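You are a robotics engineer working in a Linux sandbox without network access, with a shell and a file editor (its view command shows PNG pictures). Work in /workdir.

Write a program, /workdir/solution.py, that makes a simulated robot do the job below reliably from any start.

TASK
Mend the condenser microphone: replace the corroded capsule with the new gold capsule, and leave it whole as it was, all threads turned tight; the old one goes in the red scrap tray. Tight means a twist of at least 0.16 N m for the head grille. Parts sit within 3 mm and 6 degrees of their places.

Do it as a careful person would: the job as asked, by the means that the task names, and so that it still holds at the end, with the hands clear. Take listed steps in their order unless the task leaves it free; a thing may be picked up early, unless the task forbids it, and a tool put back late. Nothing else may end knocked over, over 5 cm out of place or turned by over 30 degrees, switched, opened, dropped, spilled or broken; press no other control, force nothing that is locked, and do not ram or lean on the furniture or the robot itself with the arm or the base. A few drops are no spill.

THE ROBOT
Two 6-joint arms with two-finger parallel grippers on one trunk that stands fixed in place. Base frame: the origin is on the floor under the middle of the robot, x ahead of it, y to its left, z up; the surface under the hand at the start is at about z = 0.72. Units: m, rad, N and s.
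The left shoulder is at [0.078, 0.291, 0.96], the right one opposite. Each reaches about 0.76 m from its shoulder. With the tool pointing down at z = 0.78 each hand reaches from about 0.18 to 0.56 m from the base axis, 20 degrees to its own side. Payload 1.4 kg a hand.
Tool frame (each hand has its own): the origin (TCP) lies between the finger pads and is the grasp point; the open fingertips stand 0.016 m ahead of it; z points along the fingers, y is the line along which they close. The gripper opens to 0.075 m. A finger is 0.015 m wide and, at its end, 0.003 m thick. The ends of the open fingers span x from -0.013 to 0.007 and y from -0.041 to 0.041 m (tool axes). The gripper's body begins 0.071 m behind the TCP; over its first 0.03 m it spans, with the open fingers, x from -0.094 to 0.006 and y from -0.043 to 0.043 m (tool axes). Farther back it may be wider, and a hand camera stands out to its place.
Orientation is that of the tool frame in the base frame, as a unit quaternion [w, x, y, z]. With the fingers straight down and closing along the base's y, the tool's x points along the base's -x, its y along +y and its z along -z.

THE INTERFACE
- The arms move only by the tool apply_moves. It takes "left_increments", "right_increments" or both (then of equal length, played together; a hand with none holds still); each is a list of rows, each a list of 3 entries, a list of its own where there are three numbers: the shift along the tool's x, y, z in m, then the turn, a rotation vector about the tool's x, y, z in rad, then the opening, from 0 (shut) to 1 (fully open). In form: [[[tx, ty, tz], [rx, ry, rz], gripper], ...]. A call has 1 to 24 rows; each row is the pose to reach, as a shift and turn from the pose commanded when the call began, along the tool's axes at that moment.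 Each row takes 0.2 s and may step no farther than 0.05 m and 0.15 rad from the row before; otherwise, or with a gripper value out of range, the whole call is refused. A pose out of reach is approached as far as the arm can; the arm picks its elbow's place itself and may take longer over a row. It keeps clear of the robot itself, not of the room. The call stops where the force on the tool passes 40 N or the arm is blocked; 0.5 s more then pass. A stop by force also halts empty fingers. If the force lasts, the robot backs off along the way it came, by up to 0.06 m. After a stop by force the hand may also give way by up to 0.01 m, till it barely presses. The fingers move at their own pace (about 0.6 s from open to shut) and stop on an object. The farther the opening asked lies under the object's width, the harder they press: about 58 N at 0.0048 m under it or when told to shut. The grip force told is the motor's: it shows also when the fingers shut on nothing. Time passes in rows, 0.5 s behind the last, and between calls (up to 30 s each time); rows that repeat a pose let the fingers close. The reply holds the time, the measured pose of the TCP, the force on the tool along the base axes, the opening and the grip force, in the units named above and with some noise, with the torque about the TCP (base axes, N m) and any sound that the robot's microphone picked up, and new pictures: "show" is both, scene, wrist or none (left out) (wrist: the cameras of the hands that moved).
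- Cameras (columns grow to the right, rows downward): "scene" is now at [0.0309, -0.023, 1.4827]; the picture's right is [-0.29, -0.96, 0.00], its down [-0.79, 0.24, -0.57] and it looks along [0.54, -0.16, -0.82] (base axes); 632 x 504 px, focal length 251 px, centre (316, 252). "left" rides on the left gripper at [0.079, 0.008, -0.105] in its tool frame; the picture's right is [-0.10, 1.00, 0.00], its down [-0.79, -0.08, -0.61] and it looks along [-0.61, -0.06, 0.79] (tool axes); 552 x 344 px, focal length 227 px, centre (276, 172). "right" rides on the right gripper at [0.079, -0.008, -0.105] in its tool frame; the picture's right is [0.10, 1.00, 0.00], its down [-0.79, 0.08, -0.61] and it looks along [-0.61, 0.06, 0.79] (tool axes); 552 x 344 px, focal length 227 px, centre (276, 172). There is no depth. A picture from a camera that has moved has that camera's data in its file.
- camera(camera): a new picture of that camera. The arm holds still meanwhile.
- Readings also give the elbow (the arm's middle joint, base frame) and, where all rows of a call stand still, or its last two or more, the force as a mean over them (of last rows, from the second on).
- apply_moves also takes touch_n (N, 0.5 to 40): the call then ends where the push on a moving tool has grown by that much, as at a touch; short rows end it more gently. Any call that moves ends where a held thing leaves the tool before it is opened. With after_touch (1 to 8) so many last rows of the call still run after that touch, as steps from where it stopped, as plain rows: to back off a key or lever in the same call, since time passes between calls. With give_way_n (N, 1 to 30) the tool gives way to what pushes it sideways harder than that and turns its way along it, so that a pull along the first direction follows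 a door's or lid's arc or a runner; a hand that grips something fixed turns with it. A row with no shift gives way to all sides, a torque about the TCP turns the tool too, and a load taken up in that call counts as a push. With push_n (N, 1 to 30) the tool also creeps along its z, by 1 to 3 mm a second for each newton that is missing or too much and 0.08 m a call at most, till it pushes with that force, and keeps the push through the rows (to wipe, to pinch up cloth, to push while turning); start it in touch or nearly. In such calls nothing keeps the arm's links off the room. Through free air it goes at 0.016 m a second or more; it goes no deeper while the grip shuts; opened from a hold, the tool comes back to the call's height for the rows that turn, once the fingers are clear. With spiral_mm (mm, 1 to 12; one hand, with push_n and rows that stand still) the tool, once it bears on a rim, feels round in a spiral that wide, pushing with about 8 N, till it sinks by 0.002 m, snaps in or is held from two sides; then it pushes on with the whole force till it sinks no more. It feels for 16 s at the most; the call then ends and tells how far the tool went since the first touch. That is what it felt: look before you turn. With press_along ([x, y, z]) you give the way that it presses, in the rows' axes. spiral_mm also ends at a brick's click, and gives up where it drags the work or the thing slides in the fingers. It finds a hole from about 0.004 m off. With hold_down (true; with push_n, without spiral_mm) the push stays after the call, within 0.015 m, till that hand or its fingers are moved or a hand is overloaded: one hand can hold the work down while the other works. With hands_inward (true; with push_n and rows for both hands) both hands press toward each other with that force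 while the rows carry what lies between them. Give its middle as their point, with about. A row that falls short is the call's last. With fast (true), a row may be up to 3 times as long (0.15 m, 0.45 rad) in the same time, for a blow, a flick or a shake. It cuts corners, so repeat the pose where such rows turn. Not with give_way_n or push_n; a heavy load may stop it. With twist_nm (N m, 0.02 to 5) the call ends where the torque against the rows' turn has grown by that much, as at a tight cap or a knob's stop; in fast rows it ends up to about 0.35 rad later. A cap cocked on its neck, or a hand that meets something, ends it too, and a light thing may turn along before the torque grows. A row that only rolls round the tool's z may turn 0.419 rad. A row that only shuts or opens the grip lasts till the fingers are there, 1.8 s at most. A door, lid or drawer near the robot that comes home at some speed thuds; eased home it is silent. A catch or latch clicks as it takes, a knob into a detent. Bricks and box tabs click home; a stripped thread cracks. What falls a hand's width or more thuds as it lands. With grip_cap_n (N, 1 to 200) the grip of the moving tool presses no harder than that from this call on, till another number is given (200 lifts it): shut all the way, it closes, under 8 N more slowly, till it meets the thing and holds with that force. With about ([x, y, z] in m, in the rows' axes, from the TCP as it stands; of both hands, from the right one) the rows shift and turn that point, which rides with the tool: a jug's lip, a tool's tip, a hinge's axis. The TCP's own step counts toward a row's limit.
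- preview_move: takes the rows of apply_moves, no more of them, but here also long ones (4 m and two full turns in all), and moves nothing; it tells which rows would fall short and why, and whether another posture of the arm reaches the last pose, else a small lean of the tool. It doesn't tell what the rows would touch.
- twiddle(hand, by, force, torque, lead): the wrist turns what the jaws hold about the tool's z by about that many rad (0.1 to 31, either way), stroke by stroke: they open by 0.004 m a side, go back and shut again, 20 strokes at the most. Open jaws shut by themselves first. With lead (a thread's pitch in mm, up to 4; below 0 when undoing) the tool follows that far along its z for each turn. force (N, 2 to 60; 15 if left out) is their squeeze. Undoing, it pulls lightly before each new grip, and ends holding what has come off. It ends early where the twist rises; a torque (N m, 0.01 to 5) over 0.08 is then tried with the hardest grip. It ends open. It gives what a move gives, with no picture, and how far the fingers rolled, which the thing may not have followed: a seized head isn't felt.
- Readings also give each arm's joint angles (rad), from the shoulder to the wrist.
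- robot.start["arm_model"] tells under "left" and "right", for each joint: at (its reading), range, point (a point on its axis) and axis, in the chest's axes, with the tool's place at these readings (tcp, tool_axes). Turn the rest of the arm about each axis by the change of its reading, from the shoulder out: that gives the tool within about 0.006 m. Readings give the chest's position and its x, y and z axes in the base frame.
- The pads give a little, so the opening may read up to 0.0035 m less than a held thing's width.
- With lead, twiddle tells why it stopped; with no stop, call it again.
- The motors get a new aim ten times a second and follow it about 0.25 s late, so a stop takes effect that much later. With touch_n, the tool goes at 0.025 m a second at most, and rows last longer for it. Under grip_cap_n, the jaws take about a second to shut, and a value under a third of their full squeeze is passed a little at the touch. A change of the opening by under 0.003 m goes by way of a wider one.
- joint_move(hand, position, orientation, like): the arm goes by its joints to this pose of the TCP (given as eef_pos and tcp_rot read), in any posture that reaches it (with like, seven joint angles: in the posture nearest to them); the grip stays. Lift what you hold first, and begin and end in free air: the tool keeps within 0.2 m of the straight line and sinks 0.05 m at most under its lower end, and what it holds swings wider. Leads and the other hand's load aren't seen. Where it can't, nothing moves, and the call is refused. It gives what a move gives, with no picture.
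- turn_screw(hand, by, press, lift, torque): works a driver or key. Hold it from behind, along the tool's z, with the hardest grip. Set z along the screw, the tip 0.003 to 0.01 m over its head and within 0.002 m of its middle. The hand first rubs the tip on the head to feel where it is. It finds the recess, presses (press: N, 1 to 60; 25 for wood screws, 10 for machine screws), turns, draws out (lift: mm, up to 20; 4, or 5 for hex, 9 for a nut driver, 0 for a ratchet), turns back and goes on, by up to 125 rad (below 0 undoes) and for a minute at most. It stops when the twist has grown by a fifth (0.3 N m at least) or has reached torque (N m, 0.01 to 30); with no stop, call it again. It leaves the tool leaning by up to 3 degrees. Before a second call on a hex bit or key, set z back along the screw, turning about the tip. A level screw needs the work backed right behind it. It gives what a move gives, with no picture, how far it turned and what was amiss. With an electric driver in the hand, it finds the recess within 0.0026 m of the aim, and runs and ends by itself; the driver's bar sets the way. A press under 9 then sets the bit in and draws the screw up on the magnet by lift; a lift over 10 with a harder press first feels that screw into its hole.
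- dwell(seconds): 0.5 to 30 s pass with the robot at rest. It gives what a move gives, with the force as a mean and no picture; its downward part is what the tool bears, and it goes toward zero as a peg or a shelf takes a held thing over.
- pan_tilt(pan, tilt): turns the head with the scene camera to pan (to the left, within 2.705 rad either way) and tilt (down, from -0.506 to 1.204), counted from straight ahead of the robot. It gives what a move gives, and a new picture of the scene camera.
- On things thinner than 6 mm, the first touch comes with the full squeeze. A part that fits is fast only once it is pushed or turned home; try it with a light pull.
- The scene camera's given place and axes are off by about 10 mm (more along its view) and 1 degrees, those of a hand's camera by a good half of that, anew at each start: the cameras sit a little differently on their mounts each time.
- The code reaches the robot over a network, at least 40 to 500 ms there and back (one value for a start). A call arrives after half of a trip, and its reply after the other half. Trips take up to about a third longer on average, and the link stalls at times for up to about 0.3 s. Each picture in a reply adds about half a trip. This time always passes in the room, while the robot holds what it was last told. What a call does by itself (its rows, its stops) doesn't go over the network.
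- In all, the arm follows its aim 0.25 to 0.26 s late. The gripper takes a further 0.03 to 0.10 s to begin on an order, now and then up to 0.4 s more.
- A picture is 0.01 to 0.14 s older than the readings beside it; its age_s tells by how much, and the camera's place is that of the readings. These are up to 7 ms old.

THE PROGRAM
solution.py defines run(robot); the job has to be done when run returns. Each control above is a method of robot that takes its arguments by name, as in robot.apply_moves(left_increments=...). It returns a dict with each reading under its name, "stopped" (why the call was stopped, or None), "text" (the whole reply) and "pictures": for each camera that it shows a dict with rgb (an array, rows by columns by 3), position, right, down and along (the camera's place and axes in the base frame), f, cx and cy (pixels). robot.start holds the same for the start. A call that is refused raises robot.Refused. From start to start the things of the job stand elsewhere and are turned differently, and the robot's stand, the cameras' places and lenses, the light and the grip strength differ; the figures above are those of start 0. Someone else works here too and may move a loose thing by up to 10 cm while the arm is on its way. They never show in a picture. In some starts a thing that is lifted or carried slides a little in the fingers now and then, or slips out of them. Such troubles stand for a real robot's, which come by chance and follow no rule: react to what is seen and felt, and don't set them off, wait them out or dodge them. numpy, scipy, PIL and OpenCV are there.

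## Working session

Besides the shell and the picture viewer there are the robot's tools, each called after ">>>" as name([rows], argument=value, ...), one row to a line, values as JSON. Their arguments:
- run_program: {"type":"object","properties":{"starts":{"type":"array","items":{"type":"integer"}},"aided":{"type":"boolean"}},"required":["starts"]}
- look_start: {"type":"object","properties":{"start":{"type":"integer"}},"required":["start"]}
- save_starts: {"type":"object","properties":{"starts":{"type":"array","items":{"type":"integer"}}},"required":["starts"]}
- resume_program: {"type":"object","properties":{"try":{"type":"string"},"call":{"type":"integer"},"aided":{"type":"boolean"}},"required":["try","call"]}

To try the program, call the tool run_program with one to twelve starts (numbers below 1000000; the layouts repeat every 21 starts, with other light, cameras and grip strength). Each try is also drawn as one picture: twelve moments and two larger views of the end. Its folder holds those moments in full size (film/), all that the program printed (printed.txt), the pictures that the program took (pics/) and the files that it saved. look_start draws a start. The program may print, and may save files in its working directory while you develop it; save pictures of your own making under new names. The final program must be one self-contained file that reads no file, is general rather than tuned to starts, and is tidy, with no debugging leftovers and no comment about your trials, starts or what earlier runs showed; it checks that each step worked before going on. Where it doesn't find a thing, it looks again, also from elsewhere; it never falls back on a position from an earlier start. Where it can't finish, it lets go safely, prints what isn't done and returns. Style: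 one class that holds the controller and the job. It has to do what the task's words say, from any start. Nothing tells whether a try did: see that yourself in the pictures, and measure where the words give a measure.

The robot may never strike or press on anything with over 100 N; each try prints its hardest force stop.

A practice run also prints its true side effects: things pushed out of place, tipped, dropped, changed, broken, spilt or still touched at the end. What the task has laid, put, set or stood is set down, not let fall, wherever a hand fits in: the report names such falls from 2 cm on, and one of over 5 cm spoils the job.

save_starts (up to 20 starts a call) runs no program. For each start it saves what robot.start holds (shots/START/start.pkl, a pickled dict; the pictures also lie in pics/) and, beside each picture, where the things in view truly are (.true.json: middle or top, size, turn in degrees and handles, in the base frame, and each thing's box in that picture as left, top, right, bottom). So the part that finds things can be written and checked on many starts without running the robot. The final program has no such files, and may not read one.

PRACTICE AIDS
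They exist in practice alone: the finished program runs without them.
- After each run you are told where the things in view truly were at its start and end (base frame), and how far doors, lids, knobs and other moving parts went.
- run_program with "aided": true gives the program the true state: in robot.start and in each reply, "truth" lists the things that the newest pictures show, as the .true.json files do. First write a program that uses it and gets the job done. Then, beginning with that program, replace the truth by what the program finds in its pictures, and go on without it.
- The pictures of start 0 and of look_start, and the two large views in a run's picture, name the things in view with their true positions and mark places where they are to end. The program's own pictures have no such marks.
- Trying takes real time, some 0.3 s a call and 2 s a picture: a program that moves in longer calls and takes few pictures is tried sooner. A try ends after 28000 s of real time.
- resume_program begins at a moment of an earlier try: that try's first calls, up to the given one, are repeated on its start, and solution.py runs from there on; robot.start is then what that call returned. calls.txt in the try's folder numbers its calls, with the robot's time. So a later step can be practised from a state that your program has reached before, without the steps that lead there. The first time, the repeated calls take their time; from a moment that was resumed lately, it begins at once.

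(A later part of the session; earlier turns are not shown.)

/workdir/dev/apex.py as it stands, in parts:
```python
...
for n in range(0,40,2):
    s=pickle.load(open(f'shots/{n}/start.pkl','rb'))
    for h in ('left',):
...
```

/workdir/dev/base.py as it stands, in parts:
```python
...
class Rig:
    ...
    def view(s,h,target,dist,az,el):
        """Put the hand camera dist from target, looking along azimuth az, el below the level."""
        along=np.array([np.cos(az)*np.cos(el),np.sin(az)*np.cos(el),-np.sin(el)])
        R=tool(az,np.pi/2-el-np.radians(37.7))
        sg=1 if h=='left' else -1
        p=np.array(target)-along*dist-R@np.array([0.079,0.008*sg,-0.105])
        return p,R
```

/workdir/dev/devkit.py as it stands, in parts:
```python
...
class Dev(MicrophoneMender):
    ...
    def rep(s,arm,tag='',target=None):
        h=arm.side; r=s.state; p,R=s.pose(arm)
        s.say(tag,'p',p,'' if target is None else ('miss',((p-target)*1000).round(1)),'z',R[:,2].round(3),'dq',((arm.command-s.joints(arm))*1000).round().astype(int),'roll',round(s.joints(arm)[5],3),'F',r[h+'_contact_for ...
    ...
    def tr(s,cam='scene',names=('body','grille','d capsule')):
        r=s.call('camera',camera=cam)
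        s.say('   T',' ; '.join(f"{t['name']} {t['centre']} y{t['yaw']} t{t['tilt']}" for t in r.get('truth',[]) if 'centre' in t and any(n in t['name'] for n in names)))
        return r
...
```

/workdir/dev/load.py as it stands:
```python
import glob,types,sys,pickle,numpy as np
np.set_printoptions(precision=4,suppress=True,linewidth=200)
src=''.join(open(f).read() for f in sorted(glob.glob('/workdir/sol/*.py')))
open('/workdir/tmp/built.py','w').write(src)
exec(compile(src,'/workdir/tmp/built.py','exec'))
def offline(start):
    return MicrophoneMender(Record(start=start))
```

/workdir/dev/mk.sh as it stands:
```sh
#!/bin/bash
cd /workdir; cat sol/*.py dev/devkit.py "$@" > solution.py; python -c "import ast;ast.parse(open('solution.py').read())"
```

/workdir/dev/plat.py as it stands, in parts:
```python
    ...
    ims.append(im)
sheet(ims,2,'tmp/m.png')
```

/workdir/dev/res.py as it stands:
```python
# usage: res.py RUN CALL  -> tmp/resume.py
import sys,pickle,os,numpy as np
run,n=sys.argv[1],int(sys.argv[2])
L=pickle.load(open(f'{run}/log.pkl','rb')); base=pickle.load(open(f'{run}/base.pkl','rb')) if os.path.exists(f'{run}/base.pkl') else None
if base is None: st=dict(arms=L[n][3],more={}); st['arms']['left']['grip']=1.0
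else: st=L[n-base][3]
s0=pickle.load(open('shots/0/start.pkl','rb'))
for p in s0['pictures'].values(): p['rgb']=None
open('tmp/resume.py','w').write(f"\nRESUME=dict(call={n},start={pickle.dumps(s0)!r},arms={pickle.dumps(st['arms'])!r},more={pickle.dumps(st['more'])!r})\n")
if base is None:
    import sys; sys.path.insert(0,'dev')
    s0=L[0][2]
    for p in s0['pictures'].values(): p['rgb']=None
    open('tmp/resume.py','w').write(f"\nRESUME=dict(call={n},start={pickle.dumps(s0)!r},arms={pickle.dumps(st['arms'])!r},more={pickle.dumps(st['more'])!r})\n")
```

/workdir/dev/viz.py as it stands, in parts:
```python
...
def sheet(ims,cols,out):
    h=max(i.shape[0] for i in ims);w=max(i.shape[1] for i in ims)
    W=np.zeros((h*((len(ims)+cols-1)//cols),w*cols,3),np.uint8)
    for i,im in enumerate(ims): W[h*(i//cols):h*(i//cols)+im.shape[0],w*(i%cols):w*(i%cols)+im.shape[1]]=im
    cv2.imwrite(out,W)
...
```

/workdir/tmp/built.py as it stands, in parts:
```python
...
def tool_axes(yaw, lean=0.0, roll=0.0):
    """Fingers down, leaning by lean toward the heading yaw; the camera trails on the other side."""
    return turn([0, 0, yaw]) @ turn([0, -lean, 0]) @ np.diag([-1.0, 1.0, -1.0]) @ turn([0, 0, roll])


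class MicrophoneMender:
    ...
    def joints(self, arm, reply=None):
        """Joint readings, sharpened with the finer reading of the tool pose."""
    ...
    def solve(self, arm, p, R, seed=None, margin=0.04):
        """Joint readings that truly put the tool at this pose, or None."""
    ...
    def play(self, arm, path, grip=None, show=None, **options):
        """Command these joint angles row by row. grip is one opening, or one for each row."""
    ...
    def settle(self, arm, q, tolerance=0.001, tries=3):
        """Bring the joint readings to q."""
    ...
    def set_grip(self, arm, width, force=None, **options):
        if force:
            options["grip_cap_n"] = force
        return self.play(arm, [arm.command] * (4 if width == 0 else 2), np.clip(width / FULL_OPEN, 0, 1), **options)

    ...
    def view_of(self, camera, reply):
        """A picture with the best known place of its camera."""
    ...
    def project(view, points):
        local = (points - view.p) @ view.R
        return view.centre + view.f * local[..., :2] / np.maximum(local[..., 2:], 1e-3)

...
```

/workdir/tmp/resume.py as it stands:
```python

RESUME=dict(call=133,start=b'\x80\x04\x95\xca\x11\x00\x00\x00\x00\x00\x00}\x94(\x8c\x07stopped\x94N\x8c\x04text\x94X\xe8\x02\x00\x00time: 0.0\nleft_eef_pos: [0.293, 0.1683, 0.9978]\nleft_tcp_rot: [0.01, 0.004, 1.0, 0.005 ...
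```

```bash
cd /workdir; grep -v "camera taken" runs/017_start2/dev.txt | cut -c1-300 | sed 's/microphone body.*; head grille/grille/'
```

```text
[133 t=326] droop [-0.0007 -0.0101 -0.0086 -0.0014  0.0008  0.0012]
[133 t=326]  creep 0 err [ -4.6  11.1 -13.7   7.5   3.1   1.2] gap [ 1.79  1.85 -1.27] lag [-0. -7. -8. -3.  2.  2.]
[134 t=328]  creep 1 err [-2.2  9.6 -8.1  4.9  1.5  1.4] gap [ 0.56  0.98 -1.95] lag [ -8.  15. -31.  20.  14.   1.]
[135 t=329]  creep 2 err [-1.   9.   8.3  2.4  2.9  1.1] gap [-3.07  2.2  -5.31] lag [ -9.  24. -23.  22.   2.   1.]
[136 t=330]  creep 3 err [ 2.3 -5.8  3.3 -2.7  1.7  1.6] gap [-0.   -0.81  1.54] lag [-6. 22.  9. 19. 15.  2.]
[137 t=332]  creep 4 err [-2.5 -3.3  3.2  2.2  2.6  1.3] gap [-0.44  1.75  0.74] lag [  2. -28.  12. -15.   2.   1.]
[138 t=333]  creep 5 err [ 2.3 -3.2 -2.1 -2.6  1.8  1.6] gap [ 1.13 -1.28  1.58] lag [ -4. -32.  14.  17.  17.   2.]
[139 t=334]  creep 6 err [-2.2 -2.6 12.6  2.2  2.7  0.7] gap [-2.94  2.72 -1.52] lag [ -1. -38. -10. -13.   2.   0.]
[139 t=334] crept p [0.4483 0.1366 0.8595] ('miss', array([ 3. , -2.7,  1.5])) z [ 0.01  -0.007 -1.   ] dq [ -1 -38 -10 -13   2   0] roll 0.008 F [-1.2, 0.0, -3.5] T [-0.01, 0.08, 0.02] w 0.0493 g 27.1
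[139 t=334]  creep 0 err [ -1.7 -15.6  43.6 -15.9   2.7   1.2] gap [-5.78  3.66 -3.53] lag [ -1. -38. -10. -13.   2.   0.]
[140 t=336]  creep 1 err [  2.6 -14.3  11.4 -10.4   1.7   2. ] gap [ 0.32 -1.1   2.86] lag [ -3. -39.  17. -28.  14.   2.]
[141 t=337]  creep 2 err [ -2.3 -11.3   2.9  -4.    3.1   1.6] gap [1.75 0.8  3.7 ] lag [  2. -51.  20. -32.   2.   1.]
[142 t=338]  creep 3 err [ 1.2  5.8 -5.3  5.   1.8  0.3] gap [-0.34 -0.09 -0.99] lag [ -2. -45.  15. -27.  16.  -0.]
[143 t=340]  creep 4 err [-1.6  3.7  0.2  1.   3.1  1.2] gap [-0.18  1.3  -1.48] lag [  0.   9. -23.  16.   2.   2.]
[144 t=341]  creep 5 err [-0.8  3.4 -0.   3.8  0.6  1.5] gap [-1.    0.82 -1.18] lag [-3. 12. -9.  1. 16.  1.]
[145 t=343]  creep 6 err [ 0.3  1.5  1.3 -1.5  2.5  2. ] gap [-0.08  0.26 -0.94] lag [-2. 18. -7. 14.  3.  2.]
[145 t=343] crept p [0.4424 0.14   0.8569] ('miss', array([ 0.1, -0.3,  0.9])) z [ 0.    -0.003 -1.   ] dq [-2 18 -7 14  3  2] roll 0.007 F [-5.2, 1.6, -1.0] T [-0.02, -0.04, 0.03] w 0.0493 g 26.9
[145 t=343]  creep 0 err [  3.5   6.9 -20.3  14.8   2.5   5.1] gap [ 0.9  -1.73  2.07] lag [-2. 18. -7. 14.  3.  2.]
[146 t=344]  creep 1 err [0.2 7.1 0.3 6.9 1.7 4.7] gap [-2.26  0.92 -2.67] lag [  4.  12. -23.  22.  14.   1.]
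[147 t=345]  creep 2 err [1.6 5.9 3.6 2.  2.6 4.5] gap [-2.05  0.37 -3.03] lag [ 1. 21. -5. 24.  2.  1.]
[148 t=347]  creep 3 err [ 0.1  2.1  2.8 -1.9  1.6  5.4] gap [-0.5   0.19 -1.5 ] lag [ 4. 24.  9. 22. 15.  2.]
[149 t=348]  creep 4 err [ 1.4 -2.3  2.5  0.8  2.6  5.1] gap [-0.77 -0.12  0.44] lag [ 1. 21. 11.  1.  2.  1.]
[150 t=349]  creep 5 err [-0.2  0.4 -8.   2.7  1.5  5.2] gap [ 1.49 -0.5   1.62] lag [  4. -25.   7.   0.  17.   1.]
[151 t=351]  creep 6 err [ 0.9 -0.  -6.2 -1.   3.3  4.8] gap [ 1.81 -0.78  1.24] lag [  0. -10. -29.  21.   3.   1.]
[151 t=351] crept p [0.4415 0.1391 0.8578] ('miss', array([-1.8,  0.8, -1.2])) z [-0.008 -0.    -1.   ] dq [  0 -10 -29  21   3   1] roll 0.007 F [-1.5, 0.6, -2.1] T [0.0, 0.0, 0.0] w 0.0493 g 26.9
[151 t=351]  creep 0 err [ -1.1   4.1  14.7 -26.    3.3   2.8] gap [ 1.95  0.16 -5.78] lag [  0. -10. -29.  21.   3.   1.]
[152 t=352]  creep 1 err [  1.7   2.9  10.4 -10.1   0.4   2.4] gap [-1.03 -0.4  -3.75] lag [ -4.   8.  16. -28.  13.   1.]
[153 t=354]  creep 2 err [-2.2  2.5 -6.2  4.   2.6  2.5] gap [1.   0.94 0.46] lag [  2.  10.  10. -24.   3.   1.]
[154 t=355]  creep 3 err [0.8 2.4 0.5 0.3 0.  2.8] gap [-0.6  -0.23 -1.07] lag [ -3.  17. -22.  15.  13.   2.]
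[155 t=356]  creep 4 err [-1.6  0.8  0.8  3.5  2.   2.7] gap [-0.73  1.24 -0.36] lag [ 0. 22. -8.  2.  3.  1.]
[156 t=358]  creep 5 err [ 0.8  1.3 -0.9  0.5  2.8  2.8] gap [-0.02 -0.01 -0.32] lag [-2. 23.  9. 16.  2.  1.]
[157 t=359]  creep 6 err [ -1.6 -11.8  14.7   1.8  -0.    2.6] gap [-2.89  1.82  1.77] lag [-1. 14. -8. -0. 13.  1.]
[157 t=359] crept p [0.4462 0.1375 0.8502] ('miss', array([ 2.9, -1.8, -1.8])) z [ 0.004 -0.002 -1.   ] dq [-1 14 -8  0 13  1] roll 0.007 F [-6.3, 2.6, -0.7] T [-0.04, -0.03, -0.04] w 0.0493 g 27.4
[158 t=359]    T grille [0.488, 0.121, 0.863] y-85.0 t1 ; corroded capsule [0.483, 0.123, 0.85] y-139.0 t0
[158 t=359]  creep 0 err [ -1.6 -20.2  33.5 -24.7  -0.    2.6] gap [-1.14  1.09  0.15] lag [-1. 14. -8. -0. 13.  1.]
[159 t=361]  creep 1 err [  2.3 -16.1  11.  -10.7   1.4   3.4] gap [ 0.72 -1.24  3.72] lag [ -3. -41.  17. -28.   2.   2.]
[160 t=362]  creep 2 err [-2.6 -1.4 -1.8  3.5  1.5  3.1] gap [0.29 1.15 1.08] lag [  2. -43.  15. -25.   1.   1.]
[161 t=363]  creep 3 err [ 1.2 -0.9 -1.1  0.2  1.8  3. ] gap [ 0.21 -0.43  0.6 ] lag [ -2. -44. -24.  15.   1.   1.]
[162 t=365]  creep 4 err [-1.2  1.3 15.5  1.4  1.8  2.9] gap [-4.25  2.5  -3.81] lag [  0. -47. -13.  -0.   1.   1.]
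[163 t=366]  creep 5 err [-0.6 -1.2 -0.9  1.8  1.8  2.3] gap [0.13 0.42 0.73] lag [-3.  4. 14. -1.  1.  1.]
[164 t=368]  creep 6 err [-1.4  1.4  0.9  1.2  1.6  2.8] gap [-0.36  0.93 -0.7 ] lag [ -1. -45. -12.  -2.   1.   2.]
[164 t=368] pre p [0.4454 0.1377 0.851 ] ('miss', array([ 2. , -1.6,  7. ])) z [ 0.017 -0.009 -1.   ] dq [ -1 -45 -12  -2   1   2] roll 0.007 F [-0.5, -0.3, -3.1] T [0.01, 0.01, -0.04] w 0.0493 g 27.5
[165 t=368]    T grille [0.486, 0.122, 0.863] y-85.0 t1 ; corroded capsule [0.483, 0.123, 0.85] y-139.0 t0
[166 t=369] sh 1 p [0.4451 0.1374 0.8498] ('miss', array([ 1.8, -1.9,  5.8])) z [ 0.016 -0.008 -1.   ] dq [-2  8 -9  0  1  1] roll 0.008 F [-1.6, 1.3, -0.4] T [0.0, 0.06, 0.0] w 0.0493 g 28.0
[167 t=369]    T grille [0.486, 0.122, 0.863] y-85.0 t1 ; corroded capsule [0.483, 0.123, 0.85] y-139.0 t0
[168 t=371] sh 2 p [0.4453 0.1379 0.8497] ('miss', array([ 1.9, -1.4,  5.7])) z [ 0.015 -0.009 -1.   ] dq [ 0 14 -8 -1  1  1] roll 0.007 F [-4.3, 2.6, -0.4] T [0.02, 0.02, 0.02] w 0.0493 g 26.6
[169 t=372] sh 3 p [0.4451 0.1375 0.8495] ('miss', array([ 1.8, -1.8,  5.5])) z [ 0.015 -0.008 -1.   ] dq [-1 21 -8 -1  1  1] roll 0.008 F [-4.6, 1.0, -0.1] T [-0.01, 0.03, -0.02] w 0.0493 g 27.2
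[170 t=372]    T grille [0.486, 0.122, 0.863] y-85.0 t1 ; corroded capsule [0.483, 0.123, 0.85] y-139.0 t0
[171 t=373] sh 4 p [0.4442 0.1384 0.8457] ('miss', array([ 0.9, -0.9,  1.7])) z [ 0.005 -0.004 -1.   ] dq [ 0 18 -8 -1  1  1] roll 0.007 F [-5.4, 2.7, -1.3] T [0.02, -0.01, 0.03] w 0.0493 g 26.5
[172 t=374] sh 5 p [0.444  0.1385 0.8444] ('miss', array([ 0.7, -0.8,  0.4])) z [ 0.003 -0.003 -1.   ] dq [ 0 22 -7 -1  1  1] roll 0.007 F [-5.9, 3.2, 0.0] T [0.0, -0.04, -0.02] w 0.0493 g 27.6
[173 t=374]    T grille [0.485, 0.123, 0.857] y-85.0 t3 ; corroded capsule [0.483, 0.123, 0.85] y-139.0 t0
[174 t=376] sh 6 p [0.4443 0.1383 0.8443] ('miss', array([ 1. , -1. ,  0.3])) z [ 0.004 -0.003 -1.   ] dq [ 0 28 -7  0  1  1] roll 0.007 F [-4.1, 2.0, 0.5] T [-0.02, -0.07, 0.0] w 0.0493 g 27.0
[175 t=377] sh 7 p [0.4442 0.1383 0.8441] ('miss', array([ 0.9, -1. ,  0.1])) z [ 0.003 -0.003 -1.   ] dq [ 0 34 -6 -1  1  1] roll 0.007 F [-6.5, 3.5, 1.7] T [-0.03, -0.18, 0.0] w 0.0493 g 26.5
[176 t=377]    T grille [0.485, 0.122, 0.857] y-85.0 t3 ; corroded capsule [0.483, 0.123, 0.85] y-139.0 t0
[177 t=380] back p [0.4515 0.0944 0.8439]  z [-0.003  0.018 -1.   ] dq [  0  32  -1 -17 -16  29] roll 1.171 F [-4.2, 2.5, 2.2] T [0.11, -0.13, 0.02] w 0.0493 g 26.4
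[178 t=380]    T grille [0.485, 0.124, 0.857] y-18.0 t3 ; corroded capsule [0.483, 0.123, 0.85] y-139.0 t0
[179 t=384] roll p [0.4417 0.1303 0.8443]  z [-0.001  0.003 -1.   ] dq [  1  29   2 -10  -3 -27] roll 0.227 F [-5.7, 0.8, 2.2] T [0.08, -0.09, 0.02] w 0.0493 g 26.9
[180 t=384]    T grille [0.485, 0.123, 0.857] y-73.0 t4 ; corroded capsule [0.483, 0.123, 0.85] y-139.0 t0
[181 t=387] roll p [0.4667 0.1597 0.8444]  z [-0.006 -0.006 -1.   ] dq [ -3  29   5 -14   7 -30] roll -0.77 F [-5.0, 1.2, 4.5] T [-0.25, -0.22, 0.01] w 0.0493 g 27.4
[182 t=387]    T grille [0.485, 0.122, 0.857] y-130.0 t4 ; corroded capsule [0.483, 0.123, 0.85] y-139.0 t0
[183 t=390] roll p [0.505  0.1559 0.8438]  z [-0.023 -0.007 -1.   ] dq [ -2  29   5 -29  15 -27] roll -1.773 F [-3.7, 1.3, 4.0] T [-0.21, 0.02, -0.04] w 0.0493 g 27.1
[184 t=390]    T grille [0.483, 0.121, 0.857] y172.0 t4 ; corroded capsule [0.483, 0.123, 0.85] y-139.0 t0
[185 t=390]    T grille [0.483, 0.121, 0.857] y172.0 t4 ; corroded capsule [0.483, 0.123, 0.85] y-139.0 t0
```

```bash
cd /workdir; cat > dev/x7.py <<'E'
def experiment(s):
    L,Rt=s.arms['left'],s.arms['right']; A=np.array
    e=A([0,0,0,0,0,1.])
    s.play(L,[s.joints(L)+L.droop]*2); s.rep(L,'relax'); s.set_grip(L,0.075); s.rep(L,'open'); s.tr('left')
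    mic=A([0.4839,0.1223,0]); az=np.arctan2(mic[1]-0.3,mic[0]-0.06); R=tool_axes(az); m=mic+R[:,0]*0.044
    q0=s.solve(L,m+[0,0,0.842],R)*(1-e)
    s.play(L,np.linspace(L.command,q0+L.droop+1.8*e,11),fast=True); s.settle(L,q0+1.8*e); s.rep(L,'back'); s.tr('left')
    q0=q0+L.droop
    for n in range(7):
        s.set_grip(L,0,30); s.rep(L,'shut'); 
        if n<2: s.tr('left')
        for k in range(3):
            r=s.play(L,np.linspace(L.command,q0+(0.6-1.2*k)*e,10),twist_nm=0.25); s.rep(L,'roll'); 
            if n<2 or k==2 or r['stopped']: s.tr('left')
            if r['stopped']: break
        if r['stopped']: break
        s.set_grip(L,0.075)
        s.play(L,np.linspace(L.command,q0+1.8*e,11),fast=True)
    c=L.command.copy()
    for k in range(1,9):
        s.play(L,[c-e*0.025*k]*3); s.rep(L,f'tight {k}')
        if k%2==0: s.tr('left')
    s.play(L,[s.joints(L)]*2); s.set_grip(L,0.075); s.tr('left')
E
python dev/res.py runs/017_start2 185; dev/mk.sh tmp/resume.py dev/x7.py
```

```text
(no output)
```

>>> resume_program(try="017_start2", call=185, aided=true)

```text
start 2: the program ran to its end; ended at 530 s after 73 calls; force stops 0; side effects: none; picture: runs/018_start2/film.png
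truly, at the start (base frame, m): microphone body middle [0.483, 0.123, 0.777], turned -139.0 degrees; gold capsule middle [0.451, 0.235, 0.744], turned 83.0 degrees; head grille middle [0.483, 0.123, 0.852], turned -139.0 degrees; red scrap tray top [0.396, -0.231, 0.724], turned -123.0 degrees; capsule holder middle [0.443, 0.294, 0.729], turned -106.0 degrees; red scrap tray middle [0.396, -0.231, 0.732], turned -123.0 degrees; yellow jack plug middle [0.558, 0.339, 0.727], turned 180.0 degrees; yellow jack plug middle [0.593, 0.339, 0.727], turned 180.0 degrees; green jack plug middle [0.625, 0.339, 0.727], turned 180.0 degrees; yellow session lead middle [0.575, 0.475, 0.723]; green jack plug middle [0.66, 0.339, 0.727], turned 180.0 degrees
truly, at the end (base frame, m): microphone body middle [0.483, 0.119, 0.777], turned 88.0 degrees; gold capsule middle [0.451, 0.235, 0.744], turned 83.0 degrees; head grille middle [0.483, 0.119, 0.852], turned 40.0 degrees; red scrap tray top [0.396, -0.231, 0.724], turned -123.0 degrees; capsule holder middle [0.443, 0.294, 0.729], turned -106.0 degrees; yellow jack plug middle [0.558, 0.339, 0.727], turned 180.0 degrees; microphone leaflet middle [0.767, -0.032, 0.853], turned -92.0 degrees; red scrap tray middle [0.396, -0.231, 0.732], turned -123.0 degrees; yellow jack plug middle [0.593, 0.339, 0.727], turned 180.0 degrees; green jack plug middle [0.625, 0.339, 0.727], turned 180.0 degrees; green jack plug middle [0.66, 0.339, 0.727], turned 180.0 degrees; red jack plug middle [0.692, 0.339, 0.727], turned 180.0 degrees; red jack plug middle [0.727, 0.339, 0.727], turned 180.0 degrees; yellow session lead middle [0.575, 0.475, 0.723]; white jack plug middle [0.794, 0.339, 0.727], turned 180.0 degrees; green session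 lead middle [0.642, 0.474, 0.723]
```

```bash
cd /workdir; grep -v "camera taken" runs/018_start2/dev.txt | cut -c1-300 | sed 's/microphone body \(.*\) ; gold.*; head grille/\1 grille/'
```

```text
[186 t=392] relax p [0.5053 0.1553 0.8446]  z [-0.022 -0.006 -1.   ] dq [-2 -9 -7 -3  3  2] roll -1.782 F [-1.9, 0.7, -1.3] T [-0.01, -0.04, -0.04] w 0.0493 g 26.8
[187 t=393] open p [0.5053 0.1553 0.8448]  z [-0.022 -0.006 -1.   ] dq [-2 -8 -7 -3  3  2] roll -1.782 F [-0.6, -0.6, -1.2] T [-0.04, 0.0, 0.0] w 0.075 g 0.0
[188 t=393]    T [0.483, 0.123, 0.777] y-139.0 t0 grille [0.483, 0.123, 0.856] y172.0 t0
[191 t=407] back p [0.4763 0.0785 0.8424]  z [ 0.    -0.003 -1.   ] dq [ -1 -11   0  -4   3   2] roll 1.799 F [2.9, -2.1, -0.4] T [0.01, 0.04, 0.03] w 0.075 g 0.2
[192 t=407]    T [0.483, 0.123, 0.777] y-139.0 t0 grille [0.483, 0.123, 0.856] y172.0 t0
[193 t=410] shut p [0.4727 0.0795 0.8419]  z [-0.013  0.002 -1.   ] dq [ -2 -10  -1 -17   4   2] roll 1.799 F [-1.2, 1.4, 0.6] T [-0.13, -0.06, 0.08] w 0.0493 g 29.4
[194 t=410]    T [0.483, 0.123, 0.777] y-139.0 t0 grille [0.483, 0.123, 0.856] y172.0 t0
[195 t=414] roll p [0.4384 0.1125 0.8424]  z [-0.012  0.002 -1.   ] dq [  0 -10   0 -15   5 -49] roll 0.651 F [-0.8, 0.6, -0.2] T [-0.28, -0.01, 0.1] w 0.0493 g 29.3
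[196 t=414]    T [0.484, 0.123, 0.777] y-139.0 t0 grille [0.484, 0.123, 0.856] y105.0 t0
[197 t=417] roll p [0.4559 0.1592 0.8418]  z [-0.012  0.003 -1.   ] dq [ -1 -12  -1 -14   4 -48] roll -0.55 F [-1.1, 0.3, 0.0] T [0.25, -0.04, 0.08] w 0.0493 g 29.3
[198 t=417]    T [0.484, 0.123, 0.777] y-140.0 t0 grille [0.484, 0.123, 0.856] y36.0 t0
[199 t=420] roll p [0.5063 0.1591 0.8413]  z [-0.009  0.002 -1.   ] dq [ -2 -10  -2 -11   3 -37] roll -1.761 F [1.4, -0.3, 0.8] T [-0.1, -0.34, 0.01] w 0.0493 g 29.1
[200 t=420]    T [0.484, 0.123, 0.777] y-140.0 t0 grille [0.484, 0.123, 0.855] y-32.0 t0
[203 t=428] shut p [0.4726 0.0799 0.8418]  z [-0.012  0.002 -1.   ] dq [ -1 -11  -1 -15   5  15] roll 1.787 F [0.5, 0.5, 0.2] T [-0.1, -0.02, -0.05] w 0.0493 g 29.8
[204 t=428]    T [0.484, 0.124, 0.777] y-140.0 t0 grille [0.484, 0.124, 0.855] y-33.0 t0
[205 t=432] roll p [0.4385 0.1122 0.8421]  z [-0.011  0.002 -1.   ] dq [ -1 -11  -1 -14   5 -47] roll 0.649 F [-0.5, 0.2, 0.0] T [-0.31, 0.03, 0.15] w 0.0493 g 29.4
[206 t=432]    T [0.484, 0.124, 0.777] y-140.0 t0 grille [0.484, 0.123, 0.855] y-99.0 t0
[207 t=435] roll p [0.4561 0.1594 0.8418]  z [-0.012  0.002 -1.   ] dq [  0 -11  -1 -14   4 -45] roll -0.553 F [0.8, -0.2, -0.1] T [-0.01, 0.22, 0.12] w 0.0493 g 29.2
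[208 t=435]    T [0.484, 0.124, 0.777] y-140.0 t0 grille [0.484, 0.124, 0.855] y-168.0 t0
[209 t=438] roll p [0.5061 0.1598 0.8409]  z [-0.009  0.002 -1.   ] dq [  0 -11  -2 -10   4 -46] roll -1.752 F [1.6, -0.7, 0.0] T [-0.04, -0.29, 0.02] w 0.0493 g 29.3
[210 t=438]    T [0.484, 0.124, 0.777] y-141.0 t0 grille [0.484, 0.124, 0.854] y124.0 t0
[213 t=445] shut p [0.4731 0.0799 0.8416]  z [-0.011  0.    -1.   ] dq [  0 -10  -2 -12   6  17] roll 1.785 F [2.1, -1.3, 0.4] T [-0.06, -0.07, -0.04] w 0.0493 g 29.2
[214 t=449] roll p [0.4389 0.1117 0.8416]  z [-0.009  0.001 -1.   ] dq [ -2 -11  -2 -10   5 -52] roll 0.654 F [0.8, -0.8, -0.6] T [-0.38, 0.02, 0.13] w 0.0493 g 29.6
[215 t=452] roll p [0.4558 0.1583 0.8412]  z [-0.011  0.    -1.   ] dq [ -1 -12  -2 -11   6 -52] roll -0.546 F [-0.6, 0.4, -1.0] T [-0.16, 0.32, 0.11] w 0.0493 g 29.4
[216 t=455] roll p [0.5065 0.1592 0.8402]  z [-0.01 -0.   -1.  ] dq [  0 -13  -2  -9   7 -37] roll -1.761 F [1.2, 0.2, 0.5] T [0.18, 0.22, 0.12] w 0.0493 g 29.9
[217 t=455]    T [0.485, 0.124, 0.777] y-141.0 t0 grille [0.484, 0.124, 0.854] y-80.0 t0
[220 t=462] shut p [0.4738 0.0789 0.8412]  z [-0.008 -0.003 -1.   ] dq [ -1 -11  -3  -7   8  11] roll 1.791 F [-0.1, -0.1, 0.9] T [-0.07, 0.02, -0.03] w 0.0493 g 29.7
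[221 t=465] roll p [0.439  0.1115 0.8411]  z [-0.011 -0.003 -1.   ] dq [ -1 -13  -2  -9   9 -49] roll 0.651 F [-0.2, 0.2, -1.2] T [-0.43, 0.1, 0.1] w 0.0493 g 29.6
[222 t=468] roll p [0.4561 0.1584 0.8408]  z [-0.011 -0.002 -1.   ] dq [  0 -12  -3  -9   8 -48] roll -0.55 F [-0.1, -0.3, 0.5] T [-0.15, 0.37, 0.11] w 0.0493 g 29.7
[223 t=471] roll p [0.5058 0.1588 0.84  ]  z [-0.01  -0.001 -1.   ] dq [ -1 -12  -4  -7   7 -50] roll -1.748 F [1.9, -0.8, -0.8] T [0.25, 0.26, 0.18] w 0.0493 g 29.9
[224 t=471]    T [0.485, 0.123, 0.777] y-142.0 t0 grille [0.484, 0.123, 0.853] y76.0 t0
[227 t=478] shut p [0.4739 0.0788 0.8414]  z [-0.009 -0.003 -1.   ] dq [ -1 -12  -1  -9   9  12] roll 1.79 F [-3.7, 1.5, -0.6] T [-0.16, 0.03, 0.01] w 0.0493 g 29.7
[228 t=481] roll p [0.4394 0.1111 0.8414]  z [-0.009 -0.005 -1.   ] dq [ -1 -12  -1  -8  11 -47] roll 0.649 F [0.7, -0.2, -0.1] T [-0.33, 0.33, 0.13] w 0.0493 g 29.3
[229 t=484] roll p [0.4564 0.1576 0.8408]  z [-0.011 -0.007 -1.   ] dq [  0 -13  -1  -8  12 -50] roll -0.548 F [0.9, 1.0, 0.6] T [-0.14, 0.46, 0.09] w 0.0493 g 29.2
[230 t=486] roll p [0.5054 0.1587 0.8402]  z [-0.013 -0.005 -1.   ] dq [  0 -12  -2 -10  12 -51] roll -1.747 F [0.0, -0.8, -0.1] T [0.23, 0.32, 0.11] w 0.0493 g 29.5
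[231 t=486]    T [0.485, 0.123, 0.777] y-143.0 t0 grille [0.484, 0.123, 0.852] y-127.0 t0
[234 t=494] shut p [0.4742 0.0786 0.8415]  z [-0.01  -0.009 -1.   ] dq [  1 -12  -1  -7  14  14] roll 1.788 F [0.2, -0.2, 0.0] T [-0.08, 0.1, -0.01] w 0.0491 g 29.4
[235 t=498] roll p [0.4396 0.1106 0.8415]  z [-0.01  -0.007 -1.   ] dq [  0 -12  -1  -7  13 -59] roll 0.661 F [2.9, -1.3, 0.5] T [-0.02, 0.25, 0.3] w 0.0491 g 29.2
[236 t=501] roll p [0.4561 0.1571 0.8408]  z [-0.006 -0.005 -1.   ] dq [  0 -12  -2  -4   9 -88] roll -0.509 F [1.1, -0.8, 3.6] T [-0.16, 0.05, 0.63] w 0.0491 g 28.5
[237 t=505] roll p [0.5083 0.1599 0.8403]  z [ 0.    -0.005 -1.   ] dq [  2 -13  -3   3   7 -68] roll -1.73 F [1.3, -1.7, -0.4] T [0.02, 0.0, 0.59] w 0.048 g 29.9
[238 t=505]    T [0.484, 0.119, 0.777] y94.0 t0 grille [0.484, 0.119, 0.852] y45.0 t0
[241 t=513] shut p [0.474  0.0797 0.8412]  z [-0.01  -0.003 -1.   ] dq [  1 -12  -1  -9   9  15] roll 1.787 F [-0.5, 0.8, -0.9] T [-0.14, -0.01, 0.0] w 0.0499 g 29.6
[242 t=514]   > apply_moves stopped in row 4 (left hand): the torque grew by the amount asked; the commanded pose is now the measured one
[242 t=514] roll p [0.4704 0.0804 0.8407]  z [-0.012 -0.005 -1.   ] dq [0 0 0 0 0 0] roll 1.705 F [-0.2, 0.1, -0.1] T [-0.05, -0.19, -0.29] w 0.0497 g 29.4
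[243 t=514]    T [0.483, 0.119, 0.777] y89.0 t0 grille [0.484, 0.119, 0.852] y43.0 t0
[244 t=516] tight 1 p [0.4709 0.0801 0.8407]  z [-0.012 -0.004 -1.   ] dq [  0   0   0  -1  -1 -43] roll 1.723 F [-1.7, 0.2, 0.2] T [-0.06, -0.19, -0.14] w 0.0497 g 29.4
[245 t=517] tight 2 p [0.471  0.0809 0.8408]  z [-0.013 -0.004 -1.   ] dq [  1   0   0  -1  -1 -66] roll 1.721 F [-2.4, 0.6, -1.3] T [-0.08, -0.23, 0.05] w 0.0497 g 29.2
[246 t=517]    T [0.483, 0.119, 0.777] y89.0 t0 grille [0.484, 0.119, 0.852] y43.0 t0
[247 t=519] tight 3 p [0.4709 0.0808 0.8408]  z [-0.013 -0.004 -1.   ] dq [  1   0   0  -1   0 -90] roll 1.719 F [-1.3, 0.5, 0.0] T [-0.06, -0.18, 0.1] w 0.0497 g 29.1
[248 t=520] tight 4 p [0.4707 0.0808 0.8408]  z [-0.013 -0.004 -1.   ] dq [   1    0    0   -1   -1 -112] roll 1.717 F [-3.0, 0.5, 0.1] T [-0.07, -0.19, 0.35] w 0.0497 g 28.8
[249 t=520]    T [0.484, 0.119, 0.777] y89.0 t0 grille [0.484, 0.119, 0.852] y43.0 t0
[250 t=522] tight 5 p [0.4701 0.0812 0.8409]  z [-0.012 -0.004 -1.   ] dq [   1    0    0   -1   -1 -115] roll 1.695 F [-0.5, 0.7, 0.2] T [-0.02, -0.03, 0.35] w 0.0497 g 29.3
[251 t=524] tight 6 p [0.469  0.0813 0.8407]  z [-0.013 -0.004 -1.   ] dq [   1    0    0   -1   -1 -119] roll 1.674 F [-0.5, -1.1, 0.0] T [-0.01, 0.1, 0.3] w 0.0497 g 29.3
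[252 t=524]    T [0.483, 0.119, 0.777] y89.0 t0 grille [0.483, 0.119, 0.852] y40.0 t0
[253 t=525] tight 7 p [0.4687 0.0813 0.8407]  z [-0.013 -0.005 -1.   ] dq [   1    0    0    0    0 -136] roll 1.665 F [-0.5, -1.1, 0.6] T [0.09, 0.06, 0.45] w 0.0497 g 29.5
[254 t=526] tight 8 p [0.4676 0.081  0.8408]  z [-0.013 -0.005 -1.   ] dq [   0    0    0    0    1 -139] roll 1.644 F [0.4, -0.4, 0.2] T [0.09, 0.04, 0.49] w 0.0497 g 29.1
[255 t=526]    T [0.483, 0.119, 0.777] y88.0 t0 grille [0.483, 0.119, 0.852] y39.0 t0
[258 t=529]    T [0.483, 0.119, 0.777] y88.0 t0 grille [0.483, 0.119, 0.852] y40.0 t0
```

```bash
cd /workdir; cat > tmp/o.py <<'E'
import pickle,numpy as np,cv2,sys
sys.path.insert(0,'dev'); from viz import *
ims=[]
for n in range(40):
    s=pickle.load(open(f'shots/{n}/start.pkl','rb')); im=s['pictures']['left']['rgb'][::-1,::-1,::-1]
    im=np.ascontiguousarray(im[20:300,90:480]); cv2.putText(im,str(n),(3,14),0,0.5,(0,255,0),1); ims.append(im)
sheet(ims,5,'tmp/m.png')
E
python tmp/o.py
```

```text
(no output)
```

View /workdir/tmp/m.png

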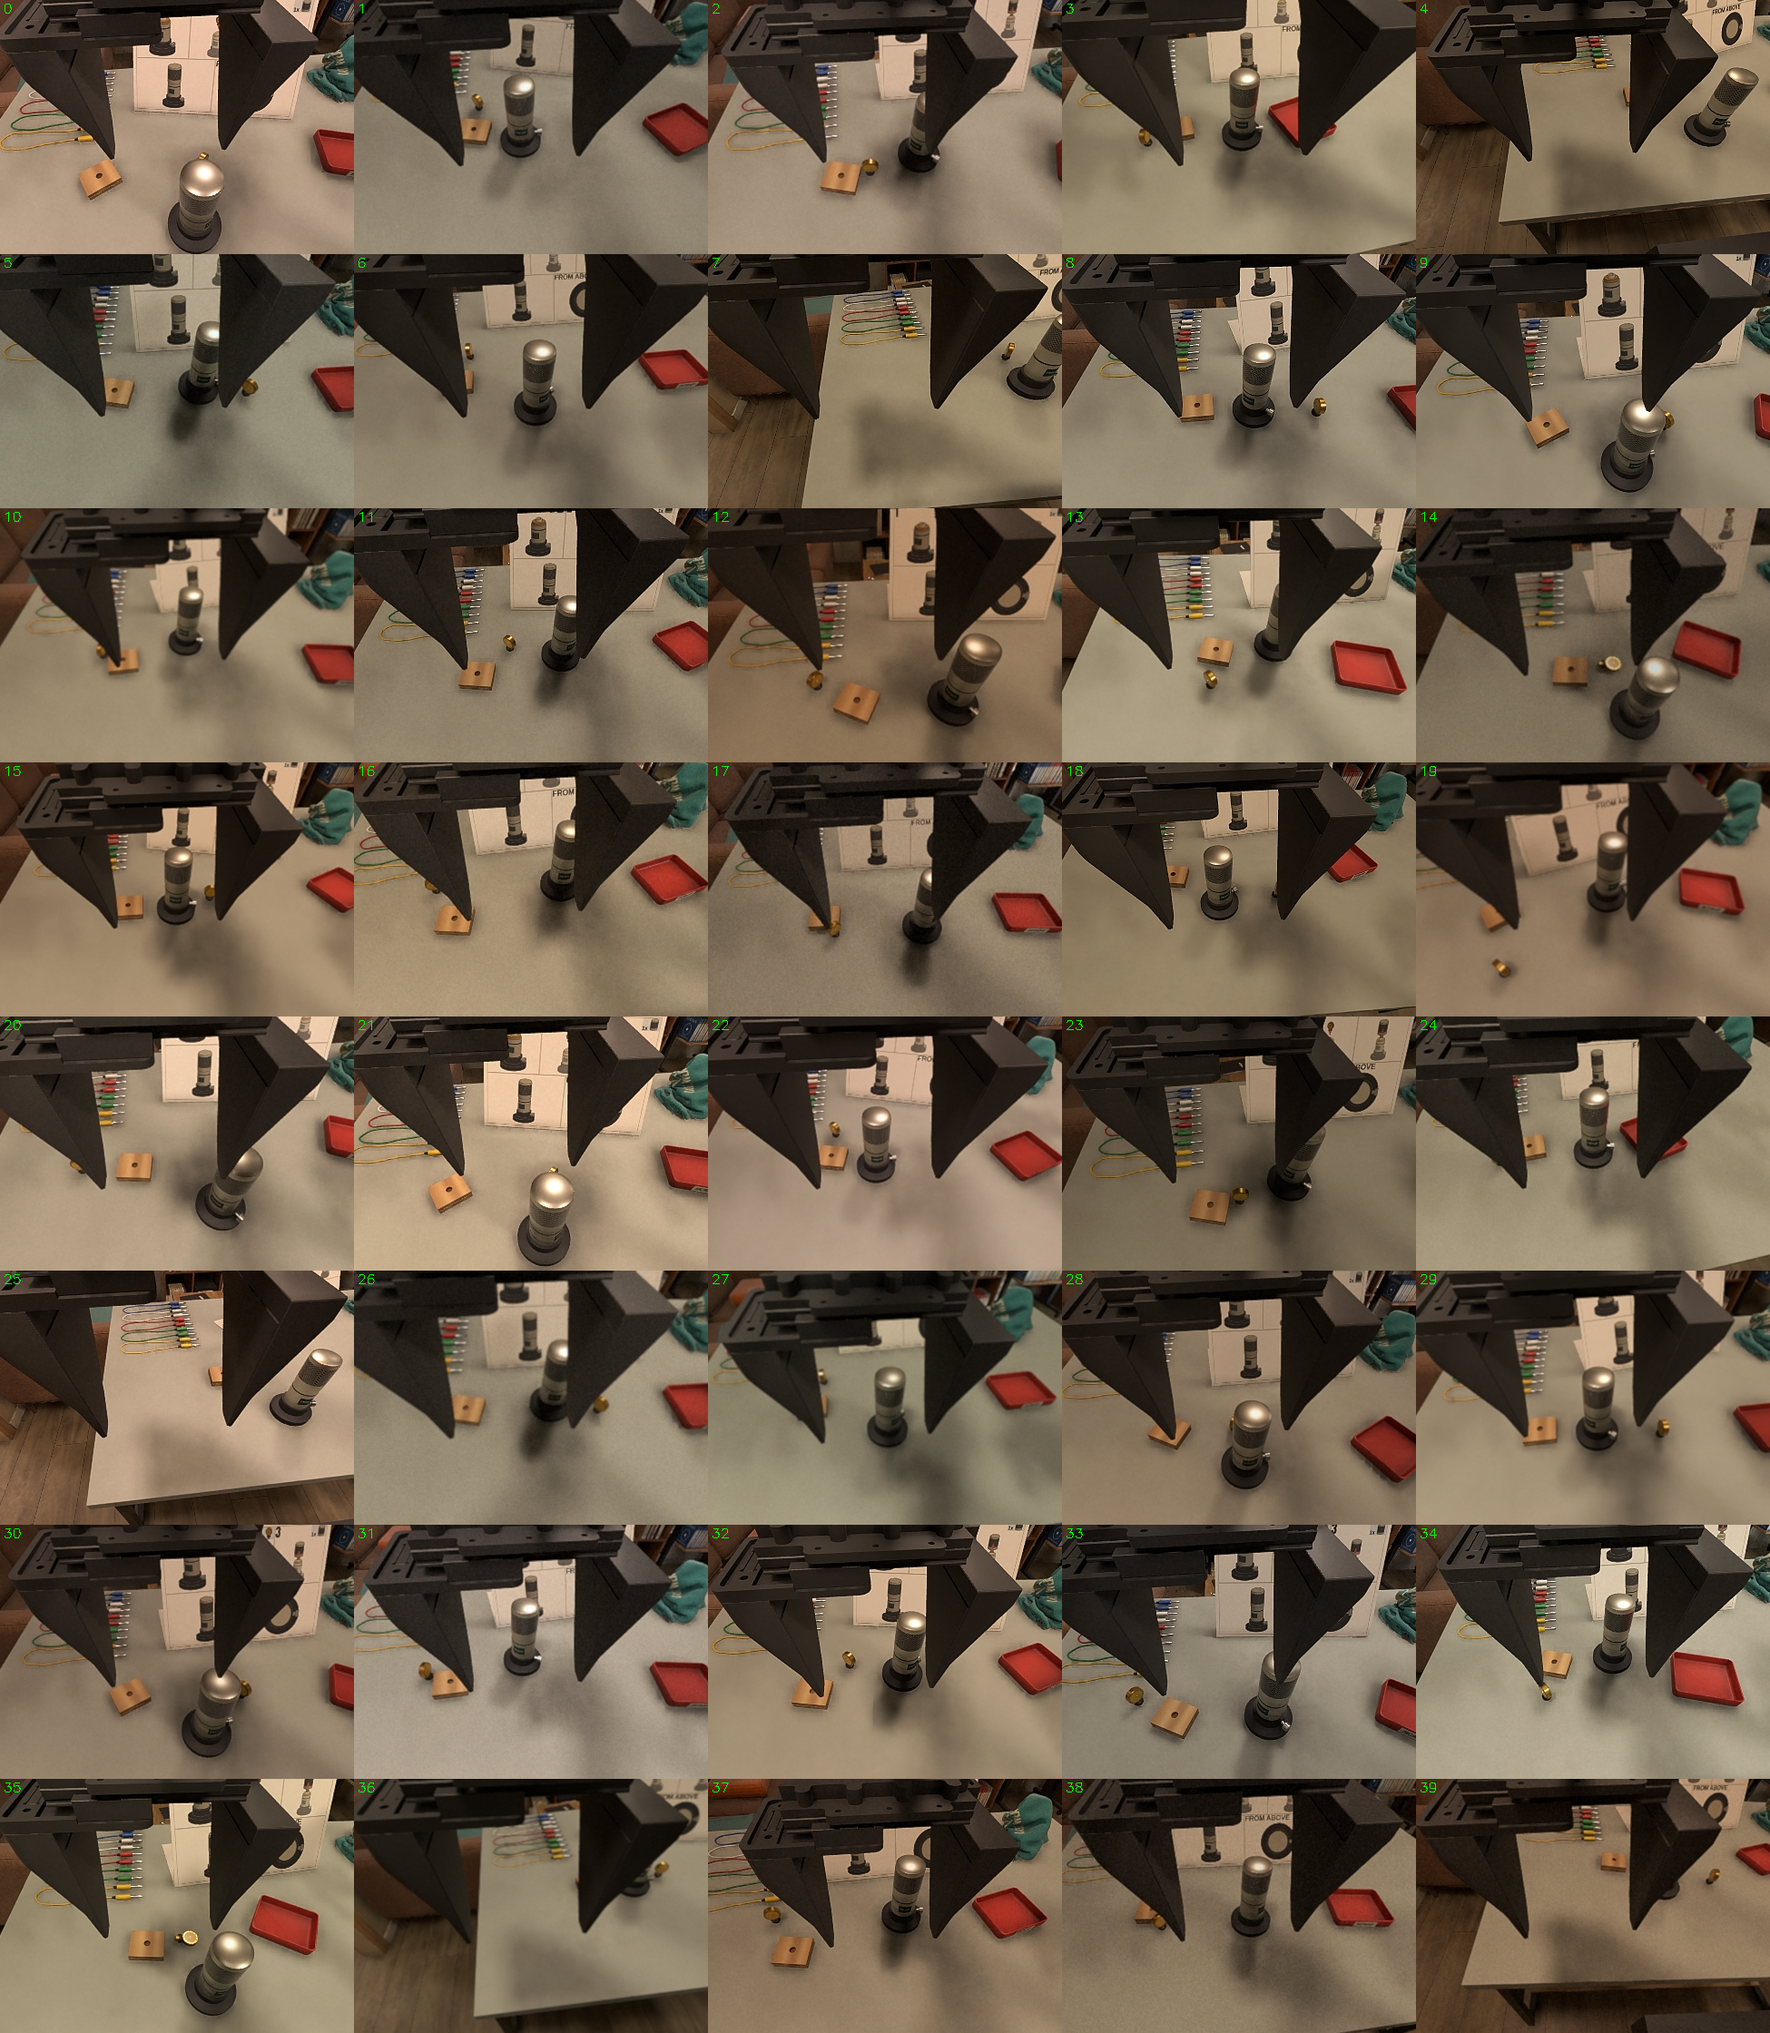

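```bash
cd /workdir; cat > dev/data.py <<'E'
import sys; sys.path.insert(0,'dev')
from load import *
import viz,copy
def getrun(run):
    L=pickle.load(open(f'runs/{run}/log.pkl','rb')); base=pickle.load(open(f'runs/{run}/base.pkl','rb')) if __import__('os').path.exists(f'runs/{run}/base.pkl') else 0
    return L,base
def views_of(run,cam='left',arms=None):
    L,base=getrun(run)
    s0=pickle.load(open('shots/0/start.pkl','rb')); m=offline(s0)
    snap=arms or L[-1][3]; snap=snap.get('arms',snap)
    for h,d in snap.items(): m.arms[h].__dict__.update(d)
    out={}
    for i,x in enumerate(L):
        if cam in (x[2].get('pictures') or {}):
            v=m.view_of(cam,x[2]); v.truth={t['name']:t for t in x[2].get('truth',[]) or [] if 'centre' in t}; v.n=i+base; out[i+base]=v
    return m,out
def up(view,sc,box=None,gamma=0.8):
    im=np.clip(255*(view.rgb[...,::-1]/255.)**gamma,0,255).astype(np.uint8)
    return cv2.resize(im,None,fx=sc,fy=sc,interpolation=cv2.INTER_CUBIC)
def cut(im,uv,half,sc,label=''):
    u,v=(np.array(uv)*sc).astype(int); h=int(half*sc)
    im=cv2.copyMakeBorder(im,h,h,h,h,cv2.BORDER_CONSTANT); u=np.clip(u,0,im.shape[1]-2*h); v=np.clip(v,0,im.shape[0]-2*h)
    c=np.ascontiguousarray(im[v:v+2*h,u:u+2*h][::-1,::-1]); cv2.putText(c,str(label),(3,14),0,0.5,(0,255,0),1); return c
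E
cat > tmp/o.py <<'E'
import sys; sys.path.insert(0,'dev')
from data import *
ims=[]
for run,ns in (('013_start2',None),('014_start2',None)):
    m,V=views_of(run); print(run,list(V),[v.width for v in V.values()])
m,V=views_of('013_start2')
for n in list(V)[4:13]:
    v=V[n]; ims.append(cut(up(v,5),m.project(v,np.array([0.4835,0.122,0.83])),65,5,n))
viz.sheet(ims,3,'tmp/m.png')
E
python tmp/o.py
```

```text
Traceback (most recent call last):
  File "/workdir/tmp/o.py", line 5, in <module>
    m,V=views_of(run); print(run,list(V),[v.width for v in V.values()])
        ~~~~~~~~^^^^^
  File "/workdir/dev/data.py", line 15, in views_of
    v=m.view_of(cam,x[2]); v.truth={t['name']:t for t in x[2].get('truth',[]) or [] if 'centre' in t}; v.n=i+base; out[i+base]=v
  File "/workdir/tmp/built.py", line 251, in view_of
    view.q, view.width = self.joints(arm, reply), reply[camera + "_width"]
                         ~~~~~~~~~~~^^^^^^^^^^^^
  File "/workdir/tmp/built.py", line 119, in joints
    q = np.array(reply[arm.side + "_joint angles"])[JOINTS]
                 ~~~~~^^^^^^^^^^^^^^^^^^^^^^^^^^^^
KeyError: 'left_joint angles'
```

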